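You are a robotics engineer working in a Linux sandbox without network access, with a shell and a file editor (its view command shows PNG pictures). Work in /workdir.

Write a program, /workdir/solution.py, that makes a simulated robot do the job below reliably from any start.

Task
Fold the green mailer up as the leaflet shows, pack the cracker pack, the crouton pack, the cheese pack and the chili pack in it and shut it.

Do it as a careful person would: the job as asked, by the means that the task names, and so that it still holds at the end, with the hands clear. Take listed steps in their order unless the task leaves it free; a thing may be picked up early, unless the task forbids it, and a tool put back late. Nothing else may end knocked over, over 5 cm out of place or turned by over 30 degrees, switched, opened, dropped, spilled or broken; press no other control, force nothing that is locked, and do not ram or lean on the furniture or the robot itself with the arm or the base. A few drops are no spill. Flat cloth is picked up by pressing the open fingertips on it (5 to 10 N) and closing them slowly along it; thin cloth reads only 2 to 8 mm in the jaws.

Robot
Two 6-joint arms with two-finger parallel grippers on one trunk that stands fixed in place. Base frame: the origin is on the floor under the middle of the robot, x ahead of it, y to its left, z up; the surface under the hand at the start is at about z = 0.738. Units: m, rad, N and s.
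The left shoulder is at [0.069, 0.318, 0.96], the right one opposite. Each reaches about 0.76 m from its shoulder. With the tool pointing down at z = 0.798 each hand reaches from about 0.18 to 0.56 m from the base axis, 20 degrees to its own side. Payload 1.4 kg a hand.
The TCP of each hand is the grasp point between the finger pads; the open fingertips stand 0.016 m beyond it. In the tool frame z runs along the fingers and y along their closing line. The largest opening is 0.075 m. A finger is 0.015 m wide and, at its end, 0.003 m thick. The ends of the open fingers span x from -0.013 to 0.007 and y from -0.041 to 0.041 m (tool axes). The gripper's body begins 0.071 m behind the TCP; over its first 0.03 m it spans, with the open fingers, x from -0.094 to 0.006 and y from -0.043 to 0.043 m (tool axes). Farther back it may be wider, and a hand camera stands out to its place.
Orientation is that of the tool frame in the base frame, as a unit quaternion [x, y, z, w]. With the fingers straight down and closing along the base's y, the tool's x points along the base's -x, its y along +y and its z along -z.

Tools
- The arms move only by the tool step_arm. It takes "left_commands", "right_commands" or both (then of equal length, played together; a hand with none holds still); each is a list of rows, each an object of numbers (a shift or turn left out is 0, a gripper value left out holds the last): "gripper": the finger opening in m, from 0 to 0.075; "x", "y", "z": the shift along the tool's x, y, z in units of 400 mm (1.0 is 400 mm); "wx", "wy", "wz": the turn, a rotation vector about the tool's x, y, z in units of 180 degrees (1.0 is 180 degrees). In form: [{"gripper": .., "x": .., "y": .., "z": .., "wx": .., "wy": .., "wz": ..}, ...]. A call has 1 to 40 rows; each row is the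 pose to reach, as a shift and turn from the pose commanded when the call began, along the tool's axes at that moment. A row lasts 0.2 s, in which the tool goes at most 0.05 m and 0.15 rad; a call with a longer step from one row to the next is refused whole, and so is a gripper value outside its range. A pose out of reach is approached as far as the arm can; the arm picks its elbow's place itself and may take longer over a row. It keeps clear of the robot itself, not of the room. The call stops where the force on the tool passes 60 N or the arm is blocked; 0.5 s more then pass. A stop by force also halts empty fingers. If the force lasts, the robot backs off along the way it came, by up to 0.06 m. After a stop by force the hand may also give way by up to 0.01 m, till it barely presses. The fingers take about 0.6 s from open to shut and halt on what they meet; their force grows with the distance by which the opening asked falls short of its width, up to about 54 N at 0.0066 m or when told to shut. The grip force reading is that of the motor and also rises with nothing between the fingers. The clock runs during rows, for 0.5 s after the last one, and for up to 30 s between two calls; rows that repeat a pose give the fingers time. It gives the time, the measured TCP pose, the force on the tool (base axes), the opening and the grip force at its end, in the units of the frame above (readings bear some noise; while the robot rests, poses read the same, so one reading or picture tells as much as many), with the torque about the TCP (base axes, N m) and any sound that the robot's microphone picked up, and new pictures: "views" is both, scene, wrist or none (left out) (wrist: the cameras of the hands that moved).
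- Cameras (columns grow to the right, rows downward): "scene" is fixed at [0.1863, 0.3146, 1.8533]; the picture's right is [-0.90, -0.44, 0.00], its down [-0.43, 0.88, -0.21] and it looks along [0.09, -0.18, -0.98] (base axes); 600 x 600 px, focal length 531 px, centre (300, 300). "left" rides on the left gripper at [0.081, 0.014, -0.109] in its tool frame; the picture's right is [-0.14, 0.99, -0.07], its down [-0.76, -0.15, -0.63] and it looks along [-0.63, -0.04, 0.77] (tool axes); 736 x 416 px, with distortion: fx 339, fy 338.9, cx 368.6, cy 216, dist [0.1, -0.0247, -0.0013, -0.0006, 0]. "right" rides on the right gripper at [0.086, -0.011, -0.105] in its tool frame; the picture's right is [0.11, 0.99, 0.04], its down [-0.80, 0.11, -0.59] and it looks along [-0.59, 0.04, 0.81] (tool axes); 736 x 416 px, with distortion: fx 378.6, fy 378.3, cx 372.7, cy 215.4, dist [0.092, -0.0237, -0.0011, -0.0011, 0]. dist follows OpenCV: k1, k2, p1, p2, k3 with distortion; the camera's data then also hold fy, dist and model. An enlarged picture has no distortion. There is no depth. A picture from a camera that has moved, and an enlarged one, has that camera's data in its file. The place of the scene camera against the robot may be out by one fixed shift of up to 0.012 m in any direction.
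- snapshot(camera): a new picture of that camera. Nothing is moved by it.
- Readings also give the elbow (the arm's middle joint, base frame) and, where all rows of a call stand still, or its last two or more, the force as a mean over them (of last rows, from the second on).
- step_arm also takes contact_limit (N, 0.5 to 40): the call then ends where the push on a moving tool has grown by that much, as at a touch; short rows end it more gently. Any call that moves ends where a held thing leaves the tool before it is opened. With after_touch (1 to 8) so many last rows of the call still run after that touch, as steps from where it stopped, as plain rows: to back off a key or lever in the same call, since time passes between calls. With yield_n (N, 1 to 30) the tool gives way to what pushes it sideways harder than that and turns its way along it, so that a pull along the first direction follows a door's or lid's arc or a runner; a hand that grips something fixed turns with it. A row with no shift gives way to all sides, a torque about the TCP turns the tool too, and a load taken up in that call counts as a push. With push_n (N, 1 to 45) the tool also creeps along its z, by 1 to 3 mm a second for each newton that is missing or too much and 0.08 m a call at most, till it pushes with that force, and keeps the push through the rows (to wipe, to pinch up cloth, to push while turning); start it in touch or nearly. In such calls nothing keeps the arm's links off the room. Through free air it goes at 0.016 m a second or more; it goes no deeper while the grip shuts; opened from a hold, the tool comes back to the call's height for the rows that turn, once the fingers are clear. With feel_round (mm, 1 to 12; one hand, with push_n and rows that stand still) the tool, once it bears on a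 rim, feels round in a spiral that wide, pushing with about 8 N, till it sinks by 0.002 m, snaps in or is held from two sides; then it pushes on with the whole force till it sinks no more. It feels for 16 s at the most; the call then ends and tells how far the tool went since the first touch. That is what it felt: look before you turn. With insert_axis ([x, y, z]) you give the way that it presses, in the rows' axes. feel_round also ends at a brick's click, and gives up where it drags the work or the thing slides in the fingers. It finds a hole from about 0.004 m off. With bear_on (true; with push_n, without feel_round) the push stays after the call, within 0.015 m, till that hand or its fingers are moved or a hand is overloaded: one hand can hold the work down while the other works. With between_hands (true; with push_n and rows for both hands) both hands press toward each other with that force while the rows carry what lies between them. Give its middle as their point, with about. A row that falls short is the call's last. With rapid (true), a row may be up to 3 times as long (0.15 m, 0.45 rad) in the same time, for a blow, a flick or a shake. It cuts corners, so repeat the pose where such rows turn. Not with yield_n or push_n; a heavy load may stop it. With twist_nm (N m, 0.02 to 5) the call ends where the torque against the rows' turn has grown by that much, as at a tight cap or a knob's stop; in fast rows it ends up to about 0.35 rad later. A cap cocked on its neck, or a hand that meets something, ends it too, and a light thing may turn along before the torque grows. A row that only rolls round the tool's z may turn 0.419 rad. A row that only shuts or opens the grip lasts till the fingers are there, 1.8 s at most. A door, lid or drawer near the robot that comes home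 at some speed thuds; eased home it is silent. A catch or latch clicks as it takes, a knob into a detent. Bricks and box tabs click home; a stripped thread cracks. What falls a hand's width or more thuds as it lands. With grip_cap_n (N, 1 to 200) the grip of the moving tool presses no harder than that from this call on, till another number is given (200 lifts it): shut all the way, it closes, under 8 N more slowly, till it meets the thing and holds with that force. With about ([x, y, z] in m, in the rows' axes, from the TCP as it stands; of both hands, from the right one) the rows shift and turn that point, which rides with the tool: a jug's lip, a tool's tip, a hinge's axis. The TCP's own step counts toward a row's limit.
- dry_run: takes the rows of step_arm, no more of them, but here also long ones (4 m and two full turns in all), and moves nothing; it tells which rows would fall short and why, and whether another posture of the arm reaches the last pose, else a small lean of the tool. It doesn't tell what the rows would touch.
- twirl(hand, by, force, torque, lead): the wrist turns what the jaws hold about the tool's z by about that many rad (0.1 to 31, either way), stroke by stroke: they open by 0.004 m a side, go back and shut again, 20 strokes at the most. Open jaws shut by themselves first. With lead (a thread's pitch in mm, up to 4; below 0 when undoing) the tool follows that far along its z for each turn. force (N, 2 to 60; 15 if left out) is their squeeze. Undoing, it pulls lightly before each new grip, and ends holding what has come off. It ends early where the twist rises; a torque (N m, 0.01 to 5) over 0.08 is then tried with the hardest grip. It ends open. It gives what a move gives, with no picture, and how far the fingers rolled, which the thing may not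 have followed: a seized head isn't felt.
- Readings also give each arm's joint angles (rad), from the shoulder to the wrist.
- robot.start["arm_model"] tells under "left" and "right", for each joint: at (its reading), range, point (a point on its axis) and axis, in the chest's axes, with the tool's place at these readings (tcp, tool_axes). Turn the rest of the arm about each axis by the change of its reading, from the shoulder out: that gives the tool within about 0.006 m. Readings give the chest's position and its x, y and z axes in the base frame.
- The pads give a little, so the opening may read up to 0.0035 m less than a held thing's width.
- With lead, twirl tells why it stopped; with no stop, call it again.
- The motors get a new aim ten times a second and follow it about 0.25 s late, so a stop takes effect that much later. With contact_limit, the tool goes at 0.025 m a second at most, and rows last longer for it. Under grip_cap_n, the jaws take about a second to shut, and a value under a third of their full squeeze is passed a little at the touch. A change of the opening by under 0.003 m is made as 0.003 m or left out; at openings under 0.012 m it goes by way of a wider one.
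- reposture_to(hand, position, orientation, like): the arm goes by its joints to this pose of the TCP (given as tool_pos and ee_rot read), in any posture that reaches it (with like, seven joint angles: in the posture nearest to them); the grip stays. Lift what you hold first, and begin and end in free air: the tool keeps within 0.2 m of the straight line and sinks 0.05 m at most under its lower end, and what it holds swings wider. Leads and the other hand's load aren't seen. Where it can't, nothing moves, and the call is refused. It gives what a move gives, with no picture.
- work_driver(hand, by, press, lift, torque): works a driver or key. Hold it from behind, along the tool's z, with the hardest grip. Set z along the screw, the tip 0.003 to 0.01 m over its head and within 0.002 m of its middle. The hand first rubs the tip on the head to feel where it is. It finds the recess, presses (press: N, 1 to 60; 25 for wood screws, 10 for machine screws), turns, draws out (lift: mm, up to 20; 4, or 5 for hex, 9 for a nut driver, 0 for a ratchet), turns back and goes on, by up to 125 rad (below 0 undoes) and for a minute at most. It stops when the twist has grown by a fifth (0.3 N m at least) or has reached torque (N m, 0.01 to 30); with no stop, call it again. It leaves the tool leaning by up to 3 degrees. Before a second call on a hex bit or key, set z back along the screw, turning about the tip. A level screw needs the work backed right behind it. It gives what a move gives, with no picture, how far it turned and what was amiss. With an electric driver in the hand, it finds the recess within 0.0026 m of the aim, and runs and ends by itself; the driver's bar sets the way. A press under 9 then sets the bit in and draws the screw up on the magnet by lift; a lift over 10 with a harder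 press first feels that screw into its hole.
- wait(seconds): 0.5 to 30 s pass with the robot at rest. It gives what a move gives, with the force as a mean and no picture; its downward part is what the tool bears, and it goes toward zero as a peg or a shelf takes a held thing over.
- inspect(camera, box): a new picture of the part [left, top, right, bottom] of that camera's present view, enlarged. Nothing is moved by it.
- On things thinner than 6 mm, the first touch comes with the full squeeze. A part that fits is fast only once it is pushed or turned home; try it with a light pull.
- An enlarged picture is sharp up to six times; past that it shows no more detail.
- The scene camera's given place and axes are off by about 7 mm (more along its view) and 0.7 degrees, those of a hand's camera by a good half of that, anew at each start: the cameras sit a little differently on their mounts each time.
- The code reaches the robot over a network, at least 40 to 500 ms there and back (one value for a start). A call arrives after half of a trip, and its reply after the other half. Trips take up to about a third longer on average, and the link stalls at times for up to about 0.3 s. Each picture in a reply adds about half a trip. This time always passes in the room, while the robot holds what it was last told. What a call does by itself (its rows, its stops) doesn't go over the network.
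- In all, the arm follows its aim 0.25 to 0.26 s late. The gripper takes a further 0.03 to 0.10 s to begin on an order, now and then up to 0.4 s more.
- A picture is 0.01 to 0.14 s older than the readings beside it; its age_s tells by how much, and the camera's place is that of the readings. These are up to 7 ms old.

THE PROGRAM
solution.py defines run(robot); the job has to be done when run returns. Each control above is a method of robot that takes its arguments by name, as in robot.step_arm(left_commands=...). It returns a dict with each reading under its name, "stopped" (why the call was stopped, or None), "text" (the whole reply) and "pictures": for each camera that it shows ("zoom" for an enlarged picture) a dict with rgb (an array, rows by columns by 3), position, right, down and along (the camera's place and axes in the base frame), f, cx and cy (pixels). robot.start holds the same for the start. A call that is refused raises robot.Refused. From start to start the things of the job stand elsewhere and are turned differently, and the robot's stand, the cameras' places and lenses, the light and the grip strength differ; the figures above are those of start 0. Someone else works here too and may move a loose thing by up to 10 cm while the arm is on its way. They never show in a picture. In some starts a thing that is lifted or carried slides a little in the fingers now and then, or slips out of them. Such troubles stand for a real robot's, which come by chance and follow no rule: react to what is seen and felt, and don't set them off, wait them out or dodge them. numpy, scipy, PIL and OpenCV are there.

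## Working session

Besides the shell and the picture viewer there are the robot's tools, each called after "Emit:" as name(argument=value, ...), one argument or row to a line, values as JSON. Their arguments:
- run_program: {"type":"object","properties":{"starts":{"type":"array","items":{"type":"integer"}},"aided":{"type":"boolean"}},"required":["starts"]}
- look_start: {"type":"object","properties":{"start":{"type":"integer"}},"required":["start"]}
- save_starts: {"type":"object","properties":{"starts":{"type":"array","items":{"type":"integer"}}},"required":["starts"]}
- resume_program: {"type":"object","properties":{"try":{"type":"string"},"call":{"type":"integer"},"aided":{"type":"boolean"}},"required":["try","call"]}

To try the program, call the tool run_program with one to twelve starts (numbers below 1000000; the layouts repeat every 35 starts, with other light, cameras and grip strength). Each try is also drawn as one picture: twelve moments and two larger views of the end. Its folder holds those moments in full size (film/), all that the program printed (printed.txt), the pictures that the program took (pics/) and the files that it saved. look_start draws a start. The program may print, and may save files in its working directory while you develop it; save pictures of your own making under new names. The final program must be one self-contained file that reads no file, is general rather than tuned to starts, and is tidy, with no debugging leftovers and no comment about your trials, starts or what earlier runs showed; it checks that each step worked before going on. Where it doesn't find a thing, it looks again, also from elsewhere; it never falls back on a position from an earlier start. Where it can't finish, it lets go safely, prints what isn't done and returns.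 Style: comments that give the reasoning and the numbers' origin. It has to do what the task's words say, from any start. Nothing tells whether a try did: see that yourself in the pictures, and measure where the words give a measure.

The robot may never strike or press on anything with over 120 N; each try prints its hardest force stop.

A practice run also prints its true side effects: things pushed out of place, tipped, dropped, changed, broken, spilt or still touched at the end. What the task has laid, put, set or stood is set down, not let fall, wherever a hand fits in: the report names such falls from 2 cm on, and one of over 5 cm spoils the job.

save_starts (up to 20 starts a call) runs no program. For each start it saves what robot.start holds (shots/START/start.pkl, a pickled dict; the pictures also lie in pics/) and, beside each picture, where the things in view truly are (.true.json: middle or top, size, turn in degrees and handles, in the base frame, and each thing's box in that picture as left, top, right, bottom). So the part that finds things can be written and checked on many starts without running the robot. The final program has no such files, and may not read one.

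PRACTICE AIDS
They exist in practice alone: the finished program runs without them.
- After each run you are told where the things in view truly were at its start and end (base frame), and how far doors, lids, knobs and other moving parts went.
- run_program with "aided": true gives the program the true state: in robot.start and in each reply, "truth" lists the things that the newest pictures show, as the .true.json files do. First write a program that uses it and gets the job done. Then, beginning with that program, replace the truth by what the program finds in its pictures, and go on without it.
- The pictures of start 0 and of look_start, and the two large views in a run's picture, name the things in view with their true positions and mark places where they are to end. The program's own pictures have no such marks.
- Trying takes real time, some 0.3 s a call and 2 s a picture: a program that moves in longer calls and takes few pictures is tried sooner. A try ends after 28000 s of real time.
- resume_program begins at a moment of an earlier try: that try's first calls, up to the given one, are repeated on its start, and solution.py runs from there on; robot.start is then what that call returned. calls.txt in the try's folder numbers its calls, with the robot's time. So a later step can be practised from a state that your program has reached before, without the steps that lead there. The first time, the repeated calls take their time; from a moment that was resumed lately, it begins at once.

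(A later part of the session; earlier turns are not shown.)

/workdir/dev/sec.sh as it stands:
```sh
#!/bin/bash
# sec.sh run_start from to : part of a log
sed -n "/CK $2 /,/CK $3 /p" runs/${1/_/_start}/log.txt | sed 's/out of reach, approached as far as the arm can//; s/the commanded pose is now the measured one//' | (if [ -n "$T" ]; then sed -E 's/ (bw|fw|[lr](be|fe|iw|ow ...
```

```bash
cd /workdir; cat src/b_vision.py
```

```text
# ---------------------------------------------------------------- seeing the mailer

class View:
    """A picture without distortion, with its camera and its pixels sorted by colour."""

    def __init__(self, picture, arm=None):
        self.lens = np.array([[picture["f"], 0, picture["cx"] - 0.5],
                              [0, picture.get("fy", picture["f"]), picture["cy"] - 0.5],
                              [0, 0, 1]])
        self.rgb = np.ascontiguousarray(picture["rgb"], np.uint8)
        if picture.get("dist") is not None:
            self.rgb = cv2.undistort(self.rgb, self.lens, np.array(picture["dist"], float))
        self.arm = arm
        self.given = (arm and arm.read, 1000 * np.array(picture["position"]),
                      np.array([picture["right"], picture["down"], picture["along"]]).T)
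        self.place_camera()
        self.free = np.float32(self.rgb.any(-1))        # what the hand itself doesn't hide
        for part in hand_shape(arm.width, 4)[:3] if arm else ():
            tip, axes = arm.place()
            cv2.fillPoly(self.free, [cv2.convexHull(np.int32(self.pixels(tip + part @ axes.T)))], 0)
        self.sort_pixels()

    def sort_pixels(self):
        """Sets the masks of the board, the table, the packs, and of what tells of the board."""
        # Of their summed channels, the board has about 0.12 more green than red, and the table
        # and the board's cut edges at least 0.14 more red than blue.
        red, green, blue = cv2.split(cv2.GaussianBlur(self.rgb.astype(np.float32), (0, 0), 0.7))
        total = red + green + blue + 20
        warmth = (red - blue) / total
        greenness = (green - red) / total * ((warmth < 0.17) & (green > blue))
        board = np.median(np.append(greenness[greenness > 0.065], 0.12))
        self.mask = np.float32(np.clip((greenness / board - 0.25) / 0.3, 0, 1))
        known = np.uint8((self.mask > 0.5) | (warmth > 0.07))
        known = cv2.erode(cv2.dilate(known, np.ones((5, 5))), np.ones((7, 7))) * self.free
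        # In log colour ratios, the wood, grey things and their blends lie within 0.05 of one
        # line, and the packs' yellow, orange, red and blue 0.15 to 1 away from it.
        logs = np.log(cv2.GaussianBlur(self.rgb.astype(np.float32), (0, 0), 1) + 10)
        ratios = logs[..., :2] - logs[..., 1:]
        wood = np.median(np.vstack([ratios[(known > 0) & (self.mask < 0.1)], [0.25, 0.25]]), 0)
        share = np.clip(ratios @ wood / (wood @ wood), 0, 1.15)
        vivid = np.linalg.norm(ratios - share[..., None] * wood, axis=-1) > 0.125
        self.hue = wrap(heading(np.moveaxis(ratios, -1, 0)) + 30)    # rises from blue to yellow
        self.wood = np.float32(share > 0.6) * self.free
        self.vivid = np.float32(vivid & (self.mask < 0.3)) * self.free
        # What is neither board nor table (the robot, a pack) may hide either, and tells nothing.
        packs = cv2.dilate(cv2.erode(self.vivid, np.ones((7, 7))), np.ones((13, 13)))
        self.known = known * (1 - packs)

    def place_camera(self):
        self.position, self.axes = self.arm.camera(*self.given) if self.arm else self.given[1:]

    def pixels(self, points):
        local = (points - self.position) @ self.axes
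        depth = np.maximum(local[..., 2:], 10)
        return local[..., :2] / depth * np.diag(self.lens)[:2] + self.lens[:2, 2]

    def spot(self, pixel, height):
        """The point at this height that a pixel shows."""
        ray = self.axes @ np.linalg.solve(self.lens, (*pixel, 1))
        return self.position + ray * (height - self.position[2]) / min(ray[2], -1e-3)

    def sample(self, image, points):
        """The image's values at a grid of points; 0 outside the picture."""
        return cv2.remap(image, self.pixels(points).astype(np.float32), None, cv2.INTER_LINEAR)


def blank_panels():
    """The die-cut as measured in pictures of the flat blank: for each panel its parent, the
    way it extends from its crease, the crease's distance that way, and its outline. X runs
    along the mailer to its right and Y toward the lid, from the middle of its floor."""
    def both(*half):
        return list(half) + [(-x, y) for x, y in reversed(half)]

    panels = {
        "floor": (None, None, None, both((103.2, -64), (103.2, 64))),
        "front wall": ("floor", (0, -1), 64, both(
            (100, -64), (100, -126.4), (11, -126.4), (9.5, -121), (4, -116))),
        "back wall": ("floor", (0, 1), 64, both((100, 64), (100, 127.1))),
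        "lid": ("back wall", (0, 1), 127.1, both((92.2, 127.1), (92.2, 251.7))),
        "tuck flap": ("lid", (0, 1), 251.7, both(
            (87.7, 251.7), (87.7, 290), (82, 302.5), (69, 309.6))),
    }
    ear = [(100, 66.3), (155, 66.3), (159.5, 71.7), (159.5, 109), (134, 123), (100, 125.3)]
    for side, word in SIDE_NAME.items():
        for name, parent, crease, outline in (
                ("front ear", "front wall", 100, [(x, -y) for x, y in ear]),
                ("back ear", "back wall", 100, ear),
                ("outer wall", "floor", 103.2,
                 [(103.2, -65.3), (166.3, -65.3), (166.3, 65.3), (103.2, 65.3)]),
                ("wall top", word + " outer wall", 166.3,
                 [(166.3, -63), (173.1, -61), (173.1, 61), (166.3, 63)]),
                ("inner wall", word + " wall top", 173.1,
                 [(173.1, -61), (233.8, -58), (233.8, 58), (173.1, 61)]),
                ("lid wing", "lid", 92.2,
                 [(92.2, 130), (102, 131.8), (109.3, 135.5), (120, 144), (130, 156), (146, 182),
                  (146, 226.5), (92.2, 246)])):
            panels[word + " " + name] = (parent, (side, 0), crease,
                                         [(side * x, y) for x, y in outline])
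    return panels


BOARD = 3.0
PANELS = blank_panels()
OUTLINES = [np.array([(x, y, 0) for x, y in panel[3]], float) for panel in PANELS.values()]
CORNERS = np.concatenate(OUTLINES)
PANEL_NUMBERS = np.arange(len(PANELS))[:, None]
PANEL_MAP = np.full((701, 701), -1, np.int32)    # the panel at each mm of the flat blank
for _index, _outline in enumerate(OUTLINES):
    cv2.fillPoly(PANEL_MAP, [np.int32(16 * (_outline[:, :2] + 350))], _index, shift=4)


def panel_at(points):
    cells = np.clip(points[..., :2] + 350.5, 0, 700).astype(int)
    return PANEL_MAP[cells[..., 1], cells[..., 0]]


def cut_edges():
    """The cut edges in short pieces, and the slots: their panels, corners and outward directions."""
    names, pieces = list(PANELS), []
    for index, outline in enumerate(OUTLINES):
        sense = np.sign(cv2.contourArea(np.float32(outline[:, :2]), oriented=True))
        for a, b in zip(outline, np.roll(outline, -1, 0)):
            length = np.linalg.norm(b - a)
            out = sense * np.cross(b - a, UP) / length
            marks = np.linspace(a, b, int(length / 10) + 2)
            for c, d in zip(marks, marks[1:]):
                other = panel_at((c + d) / 2 + 2 * out)
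                if other < 0 or not (PANELS[names[other]][0] == names[index]
                                     or PANELS[names[index]][0] == names[other]):
                    half = UP * BOARD / 2
                    pieces.append((index, [c - half, d - half, d + half, c + half], out))
    slot = np.array([(94.9, 21, 1.5), (98.5, 21, 1.5), (98.5, 46.3, 1.5), (94.9, 46.3, 1.5)])
    pieces += [(0, slot * (x, y, 1), UP) for x in (-1, 1) for y in (-1, 1)]
    return [np.array(column) for column in zip(*pieces)]


EDGE_PANEL, EDGE_CORNERS, EDGE_OUT = cut_edges()
STANCE = ("x", "y", "yaw")
POSE = ("x", "y", "z", "roll", "pitch", "yaw")


class Thing(dict):
    """The values that describe a thing (z is the table's height), found by drawing it as a
    view would show it and comparing that with the view's mask."""

    def __missing__(self, name):
        return 0.0

    def but(self, changes):
        return type(self)({**self, **changes})

    @property
    def axes(self):
        return rx(self["roll"]) @ ry(self["pitch"]) @ rz(self["yaw"])

    def at(self, *point):
        """A point of the thing's frame (Z from the table) in the base frame."""
        return np.array([self["x"], self["y"], self["z"]]) + self.axes @ point

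    def local(self, point):
        return (point - self.at(0, 0, 0)) @ self.axes

    def aim(self, point, axes, force=(0, 0, 0), **more):
        """An aim given in the thing's frame."""
        return Aim(self.at(*point), self.axes @ axes, self.axes @ force, **more)

    def misfit(self, views, blur):
        """The difference between drawing and pictures, smoothed over blur pixels."""
        parts = []
        for view in views:
            gap = (self.draw(view) - view.mask) * view.known
            gap = cv2.resize(gap, None, fx=1 / blur, fy=1 / blur, interpolation=cv2.INTER_AREA)
            parts.append(blur * cv2.GaussianBlur(gap, (0, 0), 1).ravel())
        return np.concatenate(parts)

    def mismatch(self, views, blur=2):
        """About the number of pixels that the drawing gets wrong."""
        return float(np.sum(self.misfit(views, blur) ** 2))

    def scanned(self, views, choices, blur=3):
        """This thing with that one of the choices of changes that the views bear out best."""
        return min(map(self.but, choices), key=lambda thing: thing.mismatch(views, blur))

    def fitted(self, views, names, blurs=(8, 4, 2)):
        """This thing with the named values fitted to the views, from coarse to fine."""
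        # Each unit moves the outline by about a millimetre.
        units = np.array([0.3 if name in POSE[3:] else 1.0 for name in names])
        best = self

        def moved(by):
            return best.but({name: best[name] + d for name, d in zip(names, by * units)})

        for blur in blurs:
            gap = best.misfit(views, blur)
            for _ in range(8):
                slopes = np.array([moved(d).misfit(views, blur) - moved(-d).misfit(views, blur)
                                   for d in np.eye(len(names)) * blur / 4]) / (blur / 2)
                # The damping leaves alone what the views don't show.
                step = -np.linalg.solve(slopes @ slopes.T + np.eye(len(names)) / blur, slopes @ gap)
                trials = [(thing.misfit(views, blur), thing)
                          for thing in (moved(step * gain) for gain in (0.5, 1, 2))]
                trial_gap, trial = min(trials, key=lambda pair: pair[0] @ pair[0])
                if trial_gap @ trial_gap >= gap @ gap:
                    break
                gap, best = trial_gap, trial
                if np.abs(step).max() < blur / 10:
                    break
        return best


class Mailer(Thing):
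    """The mailer's pose and, under each panel's name, how far its crease is folded."""

    def frames(self):
        """The turns and the shifts that take the flat blank's points to each panel."""
        frames = {"floor": (self.axes, self.at(0, 0, BOARD / 2))}
        for name, (parent, way, crease, _) in list(PANELS.items())[1:]:
            axes, shift = frames[parent]
            pivot = crease * np.array([*way, 0])
            folded = axes @ turn(np.radians(self[name]) * np.array([way[1], -way[0], 0]))
            frames[name] = (folded, shift + (axes - folded) @ pivot)
        return [np.array(column) for column in zip(*frames.values())]

    def crossed(self, starts, ends):
        """For each panel and each of these lines, whether the line passes through the panel."""
        axes, shifts = self.frames()
        starts, ends = ((points - shifts[:, None]) @ axes for points in (starts, ends))
        share = starts[..., 2] / (starts[..., 2] - ends[..., 2] + 1e-9)
        hits = panel_at(starts + share[..., None] * (ends - starts))
        return (hits == PANEL_NUMBERS) & (share > 0) & (share < 1)

    def draw(self, view):
        """1 where the view would show the green faces, else 0."""
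        axes, shifts = self.frames()
        image = np.zeros(view.mask.shape, np.uint8)
        for outline, frame, shift in zip(OUTLINES, axes, shifts):
            for face in (-BOARD / 2, BOARD / 2):
                corners = view.pixels((outline + face * UP) @ frame.T + shift)
                cv2.fillPoly(image, [np.int32(16 * corners)], 1, shift=4)
        # Cut edges are tan. One shows if it faces the camera and no other panel lies between.
        quads = EDGE_CORNERS @ axes[EDGE_PANEL].transpose(0, 2, 1) + shifts[EDGE_PANEL, None]
        eyes = np.einsum("pi,pij->pj", view.position - shifts, axes)
        facing = np.sum((eyes[EDGE_PANEL] - EDGE_CORNERS.mean(1)) * EDGE_OUT, 1) > 0
        quads, others = quads[facing], EDGE_PANEL[facing] != PANEL_NUMBERS
        hidden = (self.crossed(quads.mean(1), view.position) & others).any(0)
        if not hidden.all():
            cv2.fillPoly(image, np.int32(16 * view.pixels(quads[~hidden])), 0, shift=4)
        return image

    def doubt(self, views):
        """The share of its drawing that the views don't show as board; all, if they hide it."""
        drawn = [self.draw(view) * view.known for view in views]
        green = sum(np.sum(part * view.mask) for part, view in zip(drawn, views))
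        return 1 - green / max(sum(map(np.sum, drawn)), 4000)

    def in_way_of(self, aim):
        """Whether the hand would come within 3 mm of a raised panel at this aim."""
        for part in hand_shape(aim.grip, 3):
            corners = aim.tip + part @ aim.axes.T
            corners[:, 2] = np.maximum(corners[:, 2], self["z"] + 2 * BOARD)
            if self.crossed(*corners[np.triu_indices(len(part), 1), :]).any():
                return True
        return False

    def shadow(self, grid):
        """1 in the cells of a map of the table that the mailer covers, else 0."""
        image = np.zeros(grid.shape[:2], np.uint8)
        for outline, axes, shift in zip(OUTLINES, *self.frames()):
            cells = (outline @ axes.T + shift - grid[0, 0])[:, :2] / CELL
            cv2.fillPoly(image, [np.int32(16 * cells)], 1, shift=4)
        return image


CELL = 5.0                             # of the maps of the table seen from above


def table_grid(height):
    x, y = np.meshgrid(np.arange(-150, 1100, CELL), np.arange(-750, 950, CELL))
    return np.dstack([x, y, np.full_like(x, height)])


def find_blank(view, height):
    """Searches the whole table for the flat blank; None if the view shows too little of it."""
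    grid = table_grid(height)
    votes = view.sample((2 * view.mask - 1) * view.known, grid)
    reach = int(350 / CELL)
    x, y = np.meshgrid(*[CELL * np.arange(-reach, reach + 1)] * 2)
    found = []
    for yaw in range(-270, 90, 4):
        shape = np.float32(panel_at(np.dstack([x, y, 0 * x]) @ rz(yaw)) >= 0)
        pattern = 2 * shape - cv2.dilate(shape, np.ones((7, 7)))
        _, score, _, (column, row) = cv2.minMaxLoc(cv2.matchTemplate(votes, pattern, cv2.TM_CCORR))
        found.append((score / np.abs(pattern).sum(), yaw, *grid[row + reach, column + reach]))
    score, yaw, x, y, z = max(found)
    return Mailer(x=x, y=y, z=z, yaw=yaw) if score > 0.35 else None


def sight_blank(view, guess):
    """The flat blank's place and axes in the camera's frame; None if it doesn't fit well."""
    for start in (guess, None):
        start = start or find_blank(view, guess["z"])
        if start:
            seen = start.fitted([view], STANCE, (16,)).fitted([view], POSE)
            if np.sum(seen.draw(view) * view.known) > 15000 and seen.doubt([view]) < 0.04:
                return (seen.at(0, 0, 0) - view.position) @ view.axes, view.axes.T @ seen.axes
    return None


def calibrate(arms, batches):
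    """Sets the arms' errors so that all sightings of a batch agree on one blank, lying level.

    A batch is a list of (view, place, axes) as sight_blank gives them. Returns the last blank."""
    def seen(view, place, axes):
        view.place_camera()
        return view.position + view.axes @ place, view.axes @ axes

    def gaps(values):
        for arm, error in zip(arms, np.split(values[:count], 2)):
            arm.error = error * ERROR_SIZE
        rows = [values[:count]]
        for batch, (x, y, yaw) in zip(batches, values[count + 1:].reshape(-1, 3)):
            for place, axes in (seen(*sighting) for sighting in batch):
                # One sighting is good to about 1 mm and 0.2 degrees; wild ones count less.
                gap = np.r_[place - (x, y, values[count]), turn_of(axes @ rz(-yaw)) / 0.0035]
                rows.append(gap / (1 + gap @ gap / 25) ** 0.25)
        return np.concatenate(rows)

    count = 2 * len(ERROR_SIZE)
    firsts = [seen(*batch[0]) for batch in batches]
    start = np.concatenate([arm.error / ERROR_SIZE for arm in arms] + [firsts[0][0][2:]]
                           + [(*place[:2], heading(axes[:, 0])) for place, axes in firsts])
    values = start + least_squares(lambda d: gaps(start + d), 0 * start, method="lm",
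                                   ftol=1e-3).x
    gaps(values)
    return Mailer(x=values[-3], y=values[-2], z=values[count], yaw=wrap(values[-1] + 90) - 90)


# ---------------------------------------------------------------- seeing the table and the packs

PACK_HEIGHT = 17.0                     # all four, within 2 mm


class Pack(Thing):
    """A pack lying flat, its length along its X."""

    def covers(self, point, margin):
        return all(np.abs(self.local(point))[:2] < np.array([self["length"], self["width"]]) / 2 + margin)

    def draw(self, view):
        corners = np.array([self.at(x * self["length"], y * self["width"], z) for x in (-0.5, 0.5)
                            for y in (-0.5, 0.5) for z in (0, PACK_HEIGHT)])
        hull = cv2.convexHull(np.int32(16 * view.pixels(corners)))
        return cv2.fillPoly(np.zeros(view.mask.shape, np.uint8), [hull], 1, shift=4)


def distance(one, other):
    return np.hypot(one["x"] - other["x"], one["y"] - other["y"])


def outlines_of(mask):
    return cv2.findContours(np.uint8(mask), cv2.RETR_EXTERNAL, cv2.CHAIN_APPROX_NONE)[0]


def pack_around(points, height):
    """The smallest pack that covers these points of the table."""
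    (x, y), (a, b), yaw = cv2.minAreaRect(np.float32(points)[:, :2].copy())
    return Pack(x=x, y=y, z=height, yaw=yaw + 90 * (b > a), length=max(a, b), width=min(a, b))


def packs_of(pixels, clear, view, height, split=True):
    """The packs that the patches of these pixels show, where the view is clear."""
    packs = []
    pixels = cv2.morphologyEx(pixels, cv2.MORPH_OPEN, np.ones((3, 3)))
    for outline in outlines_of(cv2.morphologyEx(pixels, cv2.MORPH_CLOSE, np.ones((5, 5)))):
        hull = cv2.convexHull(outline)
        pack = pack_around([view.spot(pixel, height + PACK_HEIGHT) for pixel in hull[:, 0]], height)
        if pack["width"] < 25 or pack["length"] > 220:
            continue
        patch = copy(view)
        patch.mask, patch.known = cv2.fillPoly(0 * pixels, [hull], 1), clear
        pack = pack.fitted([patch], STANCE + ("length", "width"), (4, 2))
        if pack["width"] > pack["length"]:
            pack.update(length=pack["width"], width=pack["length"], yaw=pack["yaw"] + 90)
        # One pack's hues span up to 20 degrees, and those of any two lie over 30 apart.
        low, high = np.percentile(view.hue[pixels * patch.mask > 0], (15, 85))
        if split and high - low > 27:
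            parts = [pixels * patch.mask * (sign * (view.hue - (low + high) / 2) > 0) for sign in (-1, 1)]
            pair = [pack for part, other in (parts, parts[::-1]) for pack in packs_of(
                part, clear * (1 - cv2.dilate(other, np.ones((5, 5)))), view, height, False)]
            if len(pair) == 2 and distance(*pair) > 30:
                packs += pair
                continue
        if (45 < pack["length"] < 98 and 30 < pack["width"] < 60
                and pack.mismatch([patch]) < 0.06 * patch.mask.sum()):
            rim = cv2.erode(view.free, np.ones((7, 7)), borderValue=0)[outline[:, 0, 1], outline[:, 0, 0]]
            packs.append(pack.but(dict(whole=rim.mean() > 0.85)))
    return packs


def packs_in(view, height, without=()):
    """The packs that a near view shows on ground of this height, less the given ones."""
    clear = view.free
    for pack in without:
        clear = clear * (1 - cv2.dilate(pack.draw(view), np.ones((11, 11))))
    return packs_of(view.vivid * clear, clear, view, height)


class Table:
    """A map of the table: where it is bare, and where things of a pack's colour and size lie."""

    def __init__(self, views, blank):
        self.grid = table_grid(blank["z"])
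        total, top, vivid = np.zeros((3, *self.grid.shape[:2]))
        for view in views:
            # Steep, near views count most; the scene camera, which is uncalibrated, least.
            away = view.position - self.grid
            weight = (away[..., 2] / np.sum(away ** 2, -1) * 400) ** 2 * (1 if view.arm else 0.01)
            total += weight * view.sample(view.free, self.grid)
            top += weight * view.sample(np.maximum(view.wood, view.vivid), self.grid)
            vivid += weight * view.sample(view.vivid, self.grid + UP * PACK_HEIGHT / 2)
        covered = np.uint8(panel_at(blank.local(self.grid)) >= 0) | (vivid > 0.4 * total)
        self.top = cv2.morphologyEx(np.uint8(top > 0.6 * total) | covered, cv2.MORPH_CLOSE,
                                    np.ones((5, 5)))
        self.packs = []
        for outline in outlines_of(cv2.morphologyEx(np.uint8(vivid > 0.4 * total), cv2.MORPH_CLOSE,
                                                    np.ones((3, 3)))):
            pack = pack_around(self.grid[outline[:, 0, 1], outline[:, 0, 0]], blank["z"])
            near = np.linalg.norm(self.grid - pack.at(0, 0, 0), axis=-1)
            if (20 < pack["width"] and 35 < pack["length"] < 125 and self.top[near < 70].mean() > 0.6
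                    and np.linalg.norm(blank.local(pack.at(0, 0, 0))) < 620):
                self.packs.append(pack)
                self.top[near < pack["width"] / 2] = 1
        self.find_strip(total > 0, blank)

    def find_strip(self, seen, blank):
        """The widest free strip before the robot: from the table's edge to the leaflet."""
        middle = blank.at(0, 60, 0)
        others = self.grid[seen & (cv2.morphologyEx(1 - self.top, cv2.MORPH_OPEN,
                                                    np.ones((7, 7))) > 0)]
        strips = []
        for yaw in range(-45, 46):
            ahead, aside = ((others - middle) @ rz(yaw)).T[:2]
            ahead = np.append(ahead[np.abs(aside) < 280], (-400, 500))
            near, far = ahead[ahead < 0].max(), ahead[ahead > 0].min()
            strips.append((far - near, yaw, near, far))
        _, self.yaw, near, far = max(strips)
        self.ahead = rz(self.yaw)[:, 0]
        self.edge, self.leaflet = middle @ self.ahead + (near, far)

    def room(self, points):
        """How far points lie within the table's top."""
        return self.depth_in(self.top, points)

    def clearance(self, mailers, points):
        """How far points lie from the mailer in any of these poses."""
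        return self.depth_in(1 - np.max([mailer.shadow(self.grid) for mailer in mailers], 0), points)

    def depth_in(self, area, points):
        cells = np.int32((np.array(points) - self.grid[0, 0]) / CELL + 0.5)
        return CELL * cv2.distanceTransform(area, cv2.DIST_L2, 5)[cells[..., 1], cells[..., 0]]
```

```bash
cd /workdir; K='lbe|rbe|lfe|rfe' bash dev/sec.sh 086_48 feR XX | cut -c1-170; grep -E '^(TABLE|GOAL|CK laid|CK survey)' runs/086_start48/log.txt | cut -c1-200
```

```text
CK feR #434 t=790 est(443.7 11.2 -91.9) d(-10.7 11.8 0.6 1.9) tilt0 fw=78/77 
 #440 square_up:10 l tip[-37 -78 36] off[-2 -14 -6] w36 F[0.3 1.9 -1.9] d(-6 6 -1) TILT1 fw=34
 #441 pinch:3 l tip[-36 -64 37] off[-1 0 -5] w0 F[-0.2 -0.2 0.8] d(-5 43 -0) TILT1 bw=-1 fw=34
LOOK 0.3s #446 t=805 est(499.9 1.1 -94.0) d(-12.9 13.9 0.6 2.0) tilt0 fw=56/77 
 #450 square_up:10 l tip[-36 -63 43] off[-1 1 1] w36 F[0. -0.2 0.4] d(-13 -14 2) fw=56
 #451 pinch:3 l tip[-36 -64 42] off[-1 0 0] w0 F[-0. -0.1 -0. ] d(-13 -14 2) fw=56
LOOK 0.2s #456 t=819 est(499.5 0.8 -94.4) d(-12.5 14.2 0.6 2.4) tilt0 fw=56/77 
 #460 square_up:10 l tip[-35 -64 43] off[0 0 1] w36 F[0.2 0.1 -0.3] d(-13 -14 2) fw=56
 #461 pinch:3 l tip[-35 -65 41] off[0 -1 -1] w0 F[-0.3 -0.1 0.5] d(-13 -14 2) fw=56
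LOOK 0.2s #466 t=832 est(499.4 0.1 -94.1) d(-12.4 14.9 0.6 2.1) tilt0 fw=56/77 
 #470 hold_down:6 l tip[-130 20 6] off[0 0 3] w0 F[0.4 -1. -19.5] d(-14 -13 2) fw=56
LOOK 0.1s #472 t=843 est(500.0 -0.2 -95.0) d(-13.0 15.2 0.6 3.0) tilt0 fw=56/77 
 #476 grip:6 r tip[48 -69 41] off[-2 3 4] w36 F[-0.5 0.2 -0.8] d(-14 -14 3) fw=55
 #477 pinch:3 r tip[50 -72 36] off[0 0 -2] w0 F[0.3 -0.2 0.6] d(-14 -14 3) fw=56
 #478 grip:9 r tip[50 -70 37] off[0 2 -1] w36 F[0.5 -0.7 0.9] d(-14 -14 3) fw=48
LOOK 0.2s #482 t=858 est(497.9 -0.1 -94.4) d(-10.9 15.1 0.6 2.4) tilt0 fw=56/56 
 #488 grip:6 r tip[47 -83 39] off[-3 2 7] w36 F[-2.2 2.4 -3.6] d(-14 -12 2) fw=35
 #489 pinch:3 r tip[52 -88 30] off[2 -4 -2] w0 F[-2. 2.4 -2.9] d(-14 -12 2) fw=43
 #490 grip:9 r tip[51 -82 35] off[1 3 3] w36 F[-2.3 1.7 -3.7] d(-14 -12 2) fw=30
LOOK 0.3s #494 t=874 est(498.1 -0.1 -94.5) d(-11.1 15.1 0.6 2.5) tilt0 fw=53/53 
 #500 grip:6 r tip[48 -83 36] off[-2 3 5] w36 F[-0.4 0.4 -1.1] d(-14 -12 2) fw=30
 #501 pinch:3 r tip[50 -87 29] off[0 0 -2] w0 F[0.5 -0.4 0.4] d(-14 -12 2) fw=42
 #502 grip:9 r tip[50 -82 33] off[0 5 2] w36 F[0.5 -1.1 0.1] d(-14 -12 2) fw=27
LOOK 0.2s #506 t=891 est(498.3 -0.4 -94.5) d(-11.3 15.4 0.6 2.5) tilt0 fw=50/50 
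TROUBLE the mailer won't be gripped
real 1118 cpu 59
CK survey #65 t=118 est(476.3 218.1 -85.0) d(-15.3 10.9 1.4 2.0) tilt0 
CK laid #266 t=460 est(439.3 9.9 -91.4) d(-8.3 13.1 0.6 2.4) tilt0 
```

View /workdir/runs/086_start48/film.png

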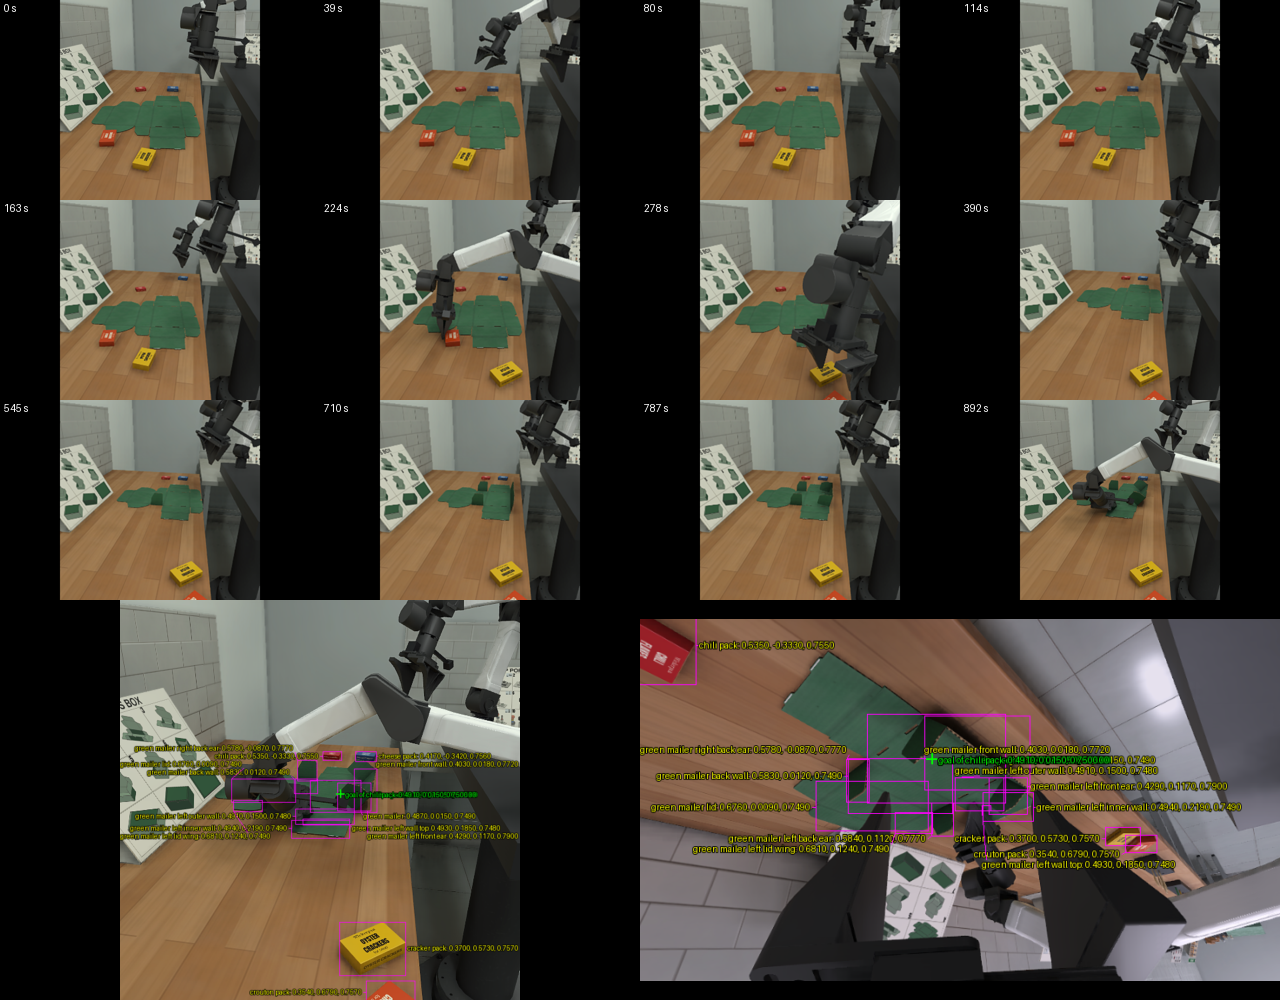

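```bash
cd /workdir; bash dev/sec.sh 086_52 laid XX | cut -c1-150 | head -40; grep -E 'CK ' runs/086_start52/log.txt | cut -c1-150
```

```text
CK laid #306 t=647 est(471.9 -0.7 -88.0) d(1.1 8.7 -1.0 1.0) tilt0 
 #310 hold_down:6 r tip[2 80 -5] off[2 -6 -8] w0 F[-0.7 1.5 -20.8] d(-10 2 1) 
LOOK 0.1s #312 t=663 est(472.1 -0.6 -88.0) d(1.9 9.6 -1.0 1.0) tilt0 
 #316 prise:13 l tip[-131 83 5] off[-1 -3 2] w72 F[0.5 1.4 -4.8] d(-10 2 1) 
 #317 prise:14 l tip[-115 83 37] off[-14 -3 -11] w72 F[1.5 -1.2 3.1] d(-10 2 1) lbe=32
LOOK 0.3s #320 t=683 est(471.9 -0.4 -88.1) d(2.1 9.4 -1.0 1.1) tilt0 lbe=11/12 
 #324 fold_over:20 l tip[-63 91 26] off[1 5 5] w1 F[1. 0.5 -3.2] d(-9 2 1) lbe=153
 #325 fold_over:28 l tip[-62 90 21] off[2 4 0] w1 F[1.2 0.6 -3.8] d(-9 2 1) lbe=159
 #326 fold_over:28 l tip[-62 90 21] off[2 4 0] w1 F[0.9 0.3 -3. ] d(-9 2 1) lbe=159
 #327 fold_over:28 l tip[-63 90 21] off[1 4 0] w1 F[1.1 0.7 -3.4] d(-9 2 1) lbe=158
 #328 fold_over:29 l tip[-143 89 76] off[-2 -2 -5] w1 F[0. -0. 0.6] d(-9 2 1) lbe=93
LOOK 0.2s #330 t=708 est(472.5 0.3 -87.8) d(1.5 8.7 -1.0 0.8) tilt0 lbe=93/58 
 #335 fold_over:20 l tip[-63 84 21] off[1 -2 0] w1 F[0.2 0.2 -1.3] d(-9 2 1) lbe=158
 #336 fold_over:28 l tip[-63 84 21] off[1 -2 -1] w1 F[0.1 0.2 -0.9] d(-9 2 1) lbe=159
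 #337 fold_over:28 l tip[-63 84 21] off[1 -2 0] w0 F[0.3 0.5 -1.3] d(-9 2 1) lbe=158
 #338 fold_over:28 l tip[-63 84 21] off[1 -2 0] w0 F[0.5 0.9 -1.8] d(-9 2 1) lbe=158
 #339 fold_over:29 l tip[-137 91 74] off[4 -1 -5] w1 F[-0.6 -0. 0.8] d(-9 2 1) lbe=94
LOOK 0.3s #341 t=734 est(472.6 -0.1 -88.0) d(1.4 9.1 -1.0 1.0) tilt0 lbe=94/57 
 #344 fold_over:20 l tip[-64 85 22] off[1 -1 1] w0 F[0.4 0.3 -1.5] d(-9 2 1) lbe=157
 #345 fold_over:28 l tip[-63 85 22] off[1 -1 1] w0 F[0.5 0.3 -1.7] d(-9 2 1) lbe=157
 #346 fold_over:28 l tip[-63 84 22] off[1 -2 1] w0 F[0.3 -0. -1.3] d(-9 2 1) lbe=158
 #347 fold_over:28 l tip[-63 84 22] off[1 -2 1] w0 F[0.3 -0. -1.3] d(-9 2 1) lbe=158
 #348 fold_over:29 l tip[-140 90 74] off[1 -2 -4] w0 F[-0.8 -1.2 2.9] d(-9 2 1) lbe=94
LOOK 0.2s #350 t=756 est(472.2 0.1 -87.9) d(1.8 8.9 -1.0 0.9) tilt0 lbe=94/57 
 #354 fold_over:20 l tip[-62 83 21] off[2 -3 -1] w0 F[0.4 0.7 -1.8] d(-9 2 1) lbe=159
 #355 fold_over:28 l tip[-62 83 21] off[2 -3 0] w0 F[0.3 0.8 -1.6] d(-9 2 1) lbe=159
 #356 fold_over:28 l tip[-62 83 20] off[2 -3 -1] w0 F[-0. 0.5 -0.7] d(-9 2 1) lbe=160
 #357 fold_over:28 l tip[-62 83 21] off[2 -3 0] w0 F[0.1 1. -1.2] d(-9 2 1) lbe=159
 #358 fold_over:29 l tip[-138 90 73] off[2 -2 -5] w0 F[-0.5 -0.3 1.5] d(-9 2 1) lbe=96
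LOOK 0.2s #360 t=780 est(472.8 0.2 -87.9) d(1.2 8.8 -1.0 0.9) tilt0 lbe=96/57 
 #365 fold_over:20 l tip[-66 85 19] off[-1 -1 -3] w0 F[0.1 -0.7 0.3] d(-9 2 1) lbe=160
 #366 fold_over:28 l tip[-66 85 19] off[-1 -1 -3] w0 F[0.4 0. -0.5] d(-9 2 1) lbe=160
 #367 fold_over:28 l tip[-66 85 18] off[-2 -1 -4] w0 F[-0.2 -0.7 1.1] d(-9 2 1) lbe=162
 #368 fold_over:28 l tip[-66 85 18] off[-2 -1 -4] w0 F[-0.3 -0.7 1.3] d(-9 2 1) lbe=162
 #369 fold_over:29 l tip[-142 91 72] off[-2 -2 -7] w0 F[-0.8 -1.9 3.7] d(-9 2 1) lbe=97
LOOK 0.2s #371 t=804 est(472.3 -0.3 -87.9) d(1.7 9.3 -1.0 0.9) tilt0 lbe=97/57 
 #374 fold_over:20 l tip[-63 85 23] off[1 -1 2] w0 F[0.2 -0.2 -1. ] d(-9 2 1) lbe=156
 #375 fold_over:28 l tip[-63 85 21] off[1 -1 0] w0 F[0.2 -0.2 -1.1] d(-9 2 1) lbe=158
 #376 fold_over:28 l tip[-63 85 21] off[1 -1 0] w0 F[0.2 -0.2 -1. ] d(-9 2 1) lbe=158
 #377 fold_over:28 l tip[-63 85 21] off[1 -1 0] w0 F[0. -0.3 -0.7] d(-9 2 1) lbe=159
CK survey #65 t=130 est(529.6 96.9 44.3) d(-0.6 7.1 -1.0 0.7) tilt0 
CK laid #306 t=647 est(471.9 -0.7 -88.0) d(1.1 8.7 -1.0 1.0) tilt0 
```

```bash
cd /workdir; K='lbe|rbe' W=210 bash dev/sec.sh 086_53 beR XX | head -24; grep -E 'CK (survey|laid)' runs/086_start53/log.txt | cut -c1-150
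```

```text
CK beR #405 t=769 est(325.8 0.9 -88.2) d(4.2 -4.9 0.3 -1.8) tilt0 
 #409 hold_down:6 r tip[28 -84 3] off[3 -4 0] w0 F[-0.5 0.5 -20.5] d(4 5 -2)
LOOK 0.1s #411 t=780 est(325.5 -0.5 -88.7) d(5.5 -2.5 0.3 -1.3) tilt0 
 #417 grip:6 l tip[-99 94 36] off[1 0 2] w36 F[-0. 0.1 -0.8] d(3 5 -1)
 #418 pinch:3 l tip[-100 95 36] off[0 1 2] w2 F[0.1 -0.2 0.1] d(3 5 -1)
 #419 tip_up:13 l tip[-103 61 104] off[-3 1 0] w2 F[0. -1.2 2. ] d(1 -2 -0) TILT27 bw=1 fw=27 low=2 row=4
 #421 tip_up:16 l tip[-99 92 36] off[1 -2 2] w2 F[-0.2 0.2 0.9] d(6 2 -1) fw=23
 #424 let_go:4 l tip[-98 92 36] off[1 -1 0] w25 F[-0.1 0.1 -0.3] d(6 2 -1) fw=23
LOOK 0.4s #429 t=814 est(323.2 -1.7 -88.5) d(4.8 -4.3 0.3 -1.5) tilt0 fw=23/23 
 #435 hold_down:6 r tip[13 3 1] off[5 -2 -2] w0 F[-0.5 0. -23.8] d(4 5 -1) fw=23
LOOK 0.1s #437 t=828 est(323.5 -2.2 -88.7) d(4.5 -3.8 0.3 -1.3) tilt0 fw=23/23 
   > 439 left hand : row 1 (row 1: the arm would meet the robot's body; short by 0.008 m and 
   > 443 left hand : row 1 (row 1: the arm would meet the robot's body; short by 0.003 m and 
 #444 fold_over:20 l tip[-34 -101 54] off[-2 -1 -3] w75 F[-1.2 -0.3 2.8] d(4 4 -1) fw=23
 #445 fold_over:28 l tip[-48 41 37] off[-8 58 1] w29 F[-0. 0.2 -0.5] d(4 4 -1) fw=23
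 #446 fold_over:28 l tip[-47 26 33] off[-7 43 -2] w29 F[-0.1 -0.4 0.7] d(4 4 -1) fw=23
 #447 fold_over:28 l tip[-45 11 32] off[-5 29 -3] w29 F[-0.4 -0.7 1.5] d(4 4 -1) fw=23
 #448 fold_over:29 l tip[-35 -81 78] off[-2 -1 -3] w51 F[-0.7 -0.4 2.3] d(4 4 -1) fw=23
LOOK 0.2s #450 t=850 est(323.3 -1.9 -88.7) d(4.7 -4.1 0.3 -1.3) tilt0 fw=23/25 
   > 452 left hand : row 1 (row 1: the arm would meet the robot's body; short by 0.01 m and 0
   > 457 left hand : row 2 (row 2: the arm would meet the robot's body; short by 0.011 m and 
   > REFUSED 458 reposture_to it found no way there; nothing moved
 #458 fold_over:20 l tip[-33 -98 52] off[1 1 2] w75 F[0.4 0. -1.2] d(4 5 -1) fw=23
 #459 fold_over:28 l tip[-49 40 38] off[-9 57 2] w30 F[0.2 0.6 -1. ] d(4 5 -1) fw=23
CK survey #67 t=119 est(293.0 137.7 -109.0) d(7.0 -3.7 1.7 -1.0) tilt0 
CK laid #351 t=651 est(324.6 -0.6 -88.6) d(5.4 -4.4 0.3 -1.4) tilt0 
```

View /workdir/runs/086_start52/ov_330_look.jpg

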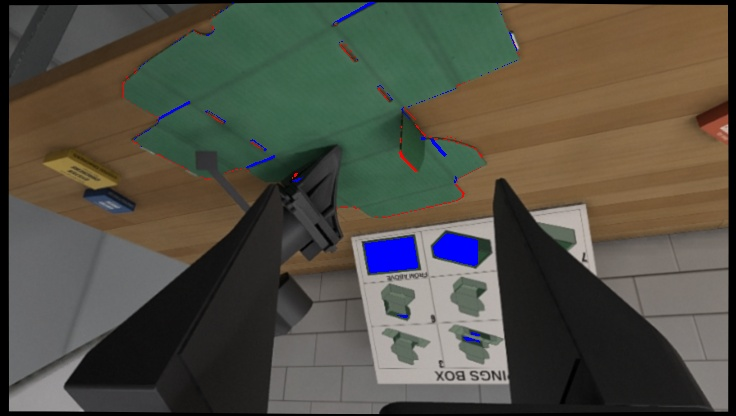

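```bash
cd /workdir; cat dev/hook.py | cut -c1-220; cat dev/full.py
```

```text
# ---------------- dev hooks
import pickle, base64, zlib, builtins, time, traceback, sys
np.set_printoptions(precision=1,suppress=True,linewidth=200)
_log=open('log.txt','w')
def log(*a): builtins.print(*a,file=_log,flush=True)
DRY=False
ABBR=lambda n:''.join(w[0] for w in n.split())
class Proxy:
    def __init__(s,r,n=0):
        s.r=r;s.start=r.start;s.Refused=r.Refused;s.n=n;s.T={};s.fresh=[];s.take(r.start)
    def take(s,r):
        s.last=r if 'left_tool_pos' in r else s.last
        t=r.get('truth')
        if t:
            if isinstance(t,dict): t=t.get('things',t)
            for x in t: s.T[x['name']]=x
            s.fresh=[x['name'] for x in t]
    def __getattr__(s,name):
        def f(**k):
            s.n+=1
            try: r=getattr(s.r,name)(**k)
            except s.Refused as e: log('   > REFUSED',s.n,name,str(e)[:150]); raise
            s.take(r)
            if name in('step_arm','reposture_to'):
                for l in r['text'].split('\n'):
                    if l.strip() and not l.startswith(('t:','left_','right_','chest','left joints','right joints','stops so')): log('   >',s.n,l[:130])
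            return r
        return f
def truth(job,tag=''):
    T=PX.T;m=job.mailer
    o='%s #%d t=%.0f est(%.1f %.1f %.1f) '%(tag,PX.n,PX.last['t'],m['x'],m['y'],m['yaw'])
    if 'green mailer' in PX.fresh: t=T['green mailer'];o+='d(%.1f %.1f %.1f %.1f) tilt%g '%(t['centre'][0]*1000-m['x'],t['centre'][1]*1000-m['y'],t['foot_top_z'][0]*1000-m['z'],wrap(t['yaw']-m['yaw']),t['tilt'])
    for n in list(PANELS)[1:]:
        k='green mailer '+n;t=T[k]['now'] if k in PX.fresh else None
        if abs(m[n])>1 or abs(t or 0)>1: o+='%s=%s/%.0f '%(ABBR(n),'?' if t is None else '%.0f'%t,m[n])
    log(o)
def hand(job,side,tag=''):
    a=job.arms[side];p,R=a.place();m=job.mailer
    log('  ',tag,a.name[0],'tip',m.local(p),'off',(p-a.aim.tip)@m.axes,'F',np.array(PX.last[a.name+'_ft_force'])@m.axes,'w %.1f'%a.width)
def zoom(job,P=(0,0,40),size=380):
    if not hasattr(job,'_cam'): job._cam=job.rig.overview()
    v=job._cam;p=job.mailer.at(*P);u=v.pixels(p);h=min(size*v.lens[0,0]/((p-v.position)@v.axes[:,2])/2,299);u=np.clip(u,h,600-h)
    PX.inspect(camera='scene',box=[int(u[0]-h),int(u[1]-h),int(u[0]+h),int(u[1]+h)])
def plain(o):
    if isinstance(o,Thing): return ('T',type(o).__name__,dict(o))
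    if isinstance(o,View): return ('O','View',dict(lens=o.lens,position=o.position,axes=o.axes))
    if isinstance(o,(Aim,Arm,Table)): return ('O',type(o).__name__,{k:plain(v) for k,v in vars(o).items() if k!='grid'})
    if isinstance(o,list): return [plain(x) for x in o]
    if isinstance(o,dict): return {k:plain(v) for k,v in o.items()}
    return o
def unplain(o):
    if isinstance(o,tuple) and len(o)==3 and isinstance(o[0],str):
        c=globals()[o[1]]
        if o[0]=='T': return c(o[2])
        x=c.__new__(c);vars(x).update(unplain(o[2]));return x
    if isinstance(o,list): return [unplain(x) for x in o]
    if isinstance(o,dict): return {k:unplain(v) for k,v in o.items()}
    return o
def check(job,name):
    job.rig.wait(.5);job._t=PX.last['t']
    pickle.dump((PX.n,plain({k:v for k,v in vars(job).items() if k not in('rig','batches')})),open('ck_%s.pkl'%name,'wb'));truth(job,'CK '+name)
def begin(robot,cls):
    global PX,CK
    n,d=0,None
    if STATE and robot.start['t']>0:
        g=Rig(robot);C=[(c,)+pickle.loads(zlib.decompress(base64.b64decode(s))) for c,s in STATE]
        CK,n,d=min(C,key=lambda c:abs(c[2].get('_t',robot.start['t'])-robot.start['t'])+sum(abs(unplain(c[2]['arms'])[s].read-g.arms[s].read).sum() for s in g.arms));log('CK',CK,'resumed',n)
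    PX=Proxy(robot,n);job=cls(PX)
    if d:
        vars(job).update(unplain(d));job.rig.arms=job.arms;[vars(a).setdefault('trim',np.zeros(6)) for a in job.arms.values()];job.table.grid=table_grid(job.mailer['z'])
    return job
_move=Rig.move
def _m(self,paths,**o):
    for s,p in paths.items():
        g=[self.arms[s].margin(a) for a in p]
        if min(g)<0: log('   > LIMIT',PX.n+1,SIDE_NAME[s],np.argmin(g),np.degrees(self.arms[s].command(p[int(np.argmin(g))])),sys._getframe(2).f_code.co_name)
    return _move(self,paths,**o)
Rig.move=_m
def overlay(thing,views,name):
    ims=[]
    for v in views:
        d=thing.draw(v);x=v.rgb[...,::-1].copy();x[(d==1)&(v.mask<.5)&(v.known>0)]=(0,0,255);x[(d==0)&(v.mask>.5)&(v.known>0)]=(255,0,0);ims.append(x)
    H=max(i.shape[0] for i in ims);cv2.imwrite('ov_%03d_%s.jpg'%(PX.n,name),np.hstack([np.pad(i,((0,H-i.shape[0]),(0,0),(0,0))) for i in ims]))
def tablemap(job,goal):
    t=job.table;x=np.dstack([t.top*120]*3).astype(np.uint8)
    x[panel_at(job.mailer.local(t.grid))>=0]=(0,160,0);x[panel_at(goal.local(t.grid))>=0]+=np.uint8((100,0,0))
    a=t.grid@t.ahead;x[(abs(a-t.edge)<3)|(abs(a-t.leaflet)<3)]=(0,255,255)
    for p in job.packs: l=abs(p.local(t.grid));x[(l[...,0]<p['length']/2)&(l[...,1]<p['width']/2)]=(0,0,255)
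    cv2.imwrite('map.png',x.transpose(1,0,2)[::-1,::-1])
    log('table yaw',t.yaw,'edge %.0f leaflet %.0f'%(t.edge,t.leaflet),'goal',goal['x'],goal['y'],goal['yaw'],'packs',[np.array([p[k] for k in('x','y','yaw','length','width')]).round() for p in job.packs])
def run(robot):
    job=begin(robot,Job if 'Job' in globals() else Folder);t=time.time()
    try: main(job)
    except Trouble as e: log('TROUBLE',e)
    except Exception: log(traceback.format_exc()[-700:])
    log('real',round(time.time()-t),'cpu',round(time.process_time()))
def trace(job,zooms=(),size=330,P=(0,0,30)):
    """log truth after every move; zoom after moves made by the named functions"""
    mv=Rig.move
    def m(self,paths,**o):
        f=sys._getframe(1);f=f.f_back if f.f_code.co_name in('go','braced') else f
        if f.f_code.co_name=='come_down' and f.f_lineno-f.f_code.co_firstlineno>4: f=f.f_back
        r=mv(self,paths,**o);name=f.f_code.co_name
        if name not in('withdraw','calibrate','come_down','settle','lift_off'):
            s=list(paths)[0];a=job.arms[s];p=a.place()[0];M=job.mailer;T=PX.T
            o='  #%d %s:%d %s tip%s off%s w%.0f '%(PX.n,name,f.f_lineno-f.f_code.co_firstlineno,a.name[0],M.local(p).round().astype(int),((p-a.aim.tip)@M.axes).round().astype(int),a.width)
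            o+='F%s '%push(job,s)
            if 'green mailer' in PX.fresh: t=T['green mailer'];d=M.local(np.array(t['centre'])*1000);o+='d(%.0f %.0f %.0f)%s '%(d[0],d[1],wrap(t['yaw']-M['yaw']),' TILT%d'%t['tilt'] if t['tilt'] else '')
            o+=' '.join('%s=%.0f'%(ABBR(n[13:]),T[n]['now']) for n in sorted(PX.fresh) if abs(T[n].get('now',0))>1)
            log(o.replace('[ ','[').replace('[ ','[').replace('   ',' ').replace('  ',' '))
            if name in zooms: zoom(job,P,size)
        return r
    Rig.move=m
    lk=Folder.measure
    def look(self,*a,**k):
        t=time.process_time();m0=dict(self.mailer);v=lk(self,*a,**k)
        open('lk_%03d.pkz'%PX.n,'wb').write(zlib.compress(pickle.dumps(dict(prior=m0,post=dict(self.mailer),k=k,also=a[1:],T={n:PX.T[n] for n in PX.T},fresh=PX.fresh,views=[dict(lens=x.lens,position=x.position,axes=x.axe
        truth(self,'LOOK %.1fs'%(time.process_time()-t));overlay(self.mailer,v,'look');return v
    Folder.measure=look
def push(job,s):
    a=job.arms[s];w=1/np.array([170,500,300,40,45,40.]);return (np.linalg.lstsq(a.chain(a.read,a.aim.at)[2]*w[:,None],w*JOINT_SPRING*(a.command(a.aim)-a.trim-a.read),rcond=None)[0]@job.mailer.axes).round(1)
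def peek(job,side,P,size):
    if DRY: return
    v=job.rig.view(side);p=job.mailer.at(*P);u=v.pixels(p);h=size*v.lens[0,0]/((p-v.position)@v.axes[:,2])/2;u=np.clip(u,h,np.array(v.mask.shape[::-1])-h)
    return job.rig.view(side,[int(u[0]-h),int(u[1]-h),int(u[0]+h),int(u[1]+h)])
def ang(job,*names,z=True):
    if DRY: return
    if z and any('green mailer '+n not in PX.fresh for n in names): zoom(job)
    log('   A',PX.n,*['%s=%.1f%s'%(ABBR(n),PX.T['green mailer '+n]['now'],'' if 'green mailer '+n in PX.fresh else '?') for n in names if 'green mailer '+n in PX.T])
def packs(job,tag=''):
    if DRY: return
    log('   P',PX.n,tag,*['%s%s %.0f t%.0f%s'%(n[:3],job.mailer.local(np.array(t['centre'])*1000).round().astype(int),wrap(t['yaw']-job.mailer['yaw'],180),t.get('tilt',0),'' if n in PX.fresh else '?') for n,t in sorted(P
def main(job):
    if not DRY: trace(job,globals().get('ZOOMS',()))
    S=[('survey',job.survey),('laid',job.lay_out),('beL',partial(job.back_ear,LEFT)),('beR',partial(job.back_ear,RIGHT)),('fw',job.front_wall)]
    S+=[(n+'LR'[s>0],partial(f,s)) for n,f in(('fe',job.front_ear),('ls',job.lift_side)) for s in(LEFT,RIGHT)]
    S+=[('lw',job.left_wall),('tray',job.right_wall),('packed',job.pack_up),('shut',job.shut)]
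    first=[n for n,_ in S].index(CK)+1 if CK else 0
    for n,f in S[first:]:
        t=time.time();f();check(job,n);log('REAL',n,round(time.time()-t))
        if n=='survey': tablemap(job,job.workplace())
        if n=='packed': packs(job)
        if n in(globals().get('LAST'),globals().get('LASTS',{}).get(CK)): break
SEQ={'lid':[46,66,90,90],'tuck flap':[30,90,90]}
```

```bash
cd /workdir; grep -n "lk_%03d" dev/hook.py | cut -c200-600; ls runs/*/lk_*.pkz | wc -l; ls -d runs/*/ | sed 's/_start.*//' | uniq | tr '\n' ' ' | sed 's/runs\///g'; ls dev tmp | tr '\n' ' '
```

```text
ion=x.position,axes=x.axes,mask=np.float16(x.mask),known=np.uint8(x.known),free=np.uint8(x.free),rgb=cv2.imencode('.jpg',x.rgb,[1,97])[1]) for x in v]))))
1061
002 003 004 005 006 007 008 009 010 011 012 013 014 015 016 017 018 019 020 021 022 023 024 025 026 027 028 029 030 031 032 033 034 035 036 037 038 039 040 041 042 043 044 045 046 047 048 049 050 051 052 053 054 055 056 057 058 059 060 061 062 063 064 065 066 067 068 069 070 071 072 073 074 075 076 077 078 079 080 081 082 083 084 085 086 dev: base0.py build.py cut.sh dry.py dry2.py dry3.py dry_steps.py drylib.py e1.py e2.py e3.py e4.py e5.py e6.py e63.py e79.py e80.py e81.py ed.py f1.py f2.py f3.py full.py g1.py g2.py g3.py g4.py g5.py g6.py g7.py g8.py geom.py h1.py h2.py h3.py h4.py h5.py hook.py kin0.py lg.sh lk.py mont.py sec.sh sum.sh  tmp: batch.pkl c.py col.py ev.py ev_new.txt ev_old.txt fit.py g.py geo.py grips.py m.png m.py m0.png m12.png m6.png pk.py pk2.py pk3.py pnp.py r.png rect.py rect2.py s1.py sc.py solution_070.py src_060 src_062 src_068 src_070 src_086 t1.py t2.py t3.py t4.py t5.py t6.py t7.py t8.py t9.py z.png 
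```

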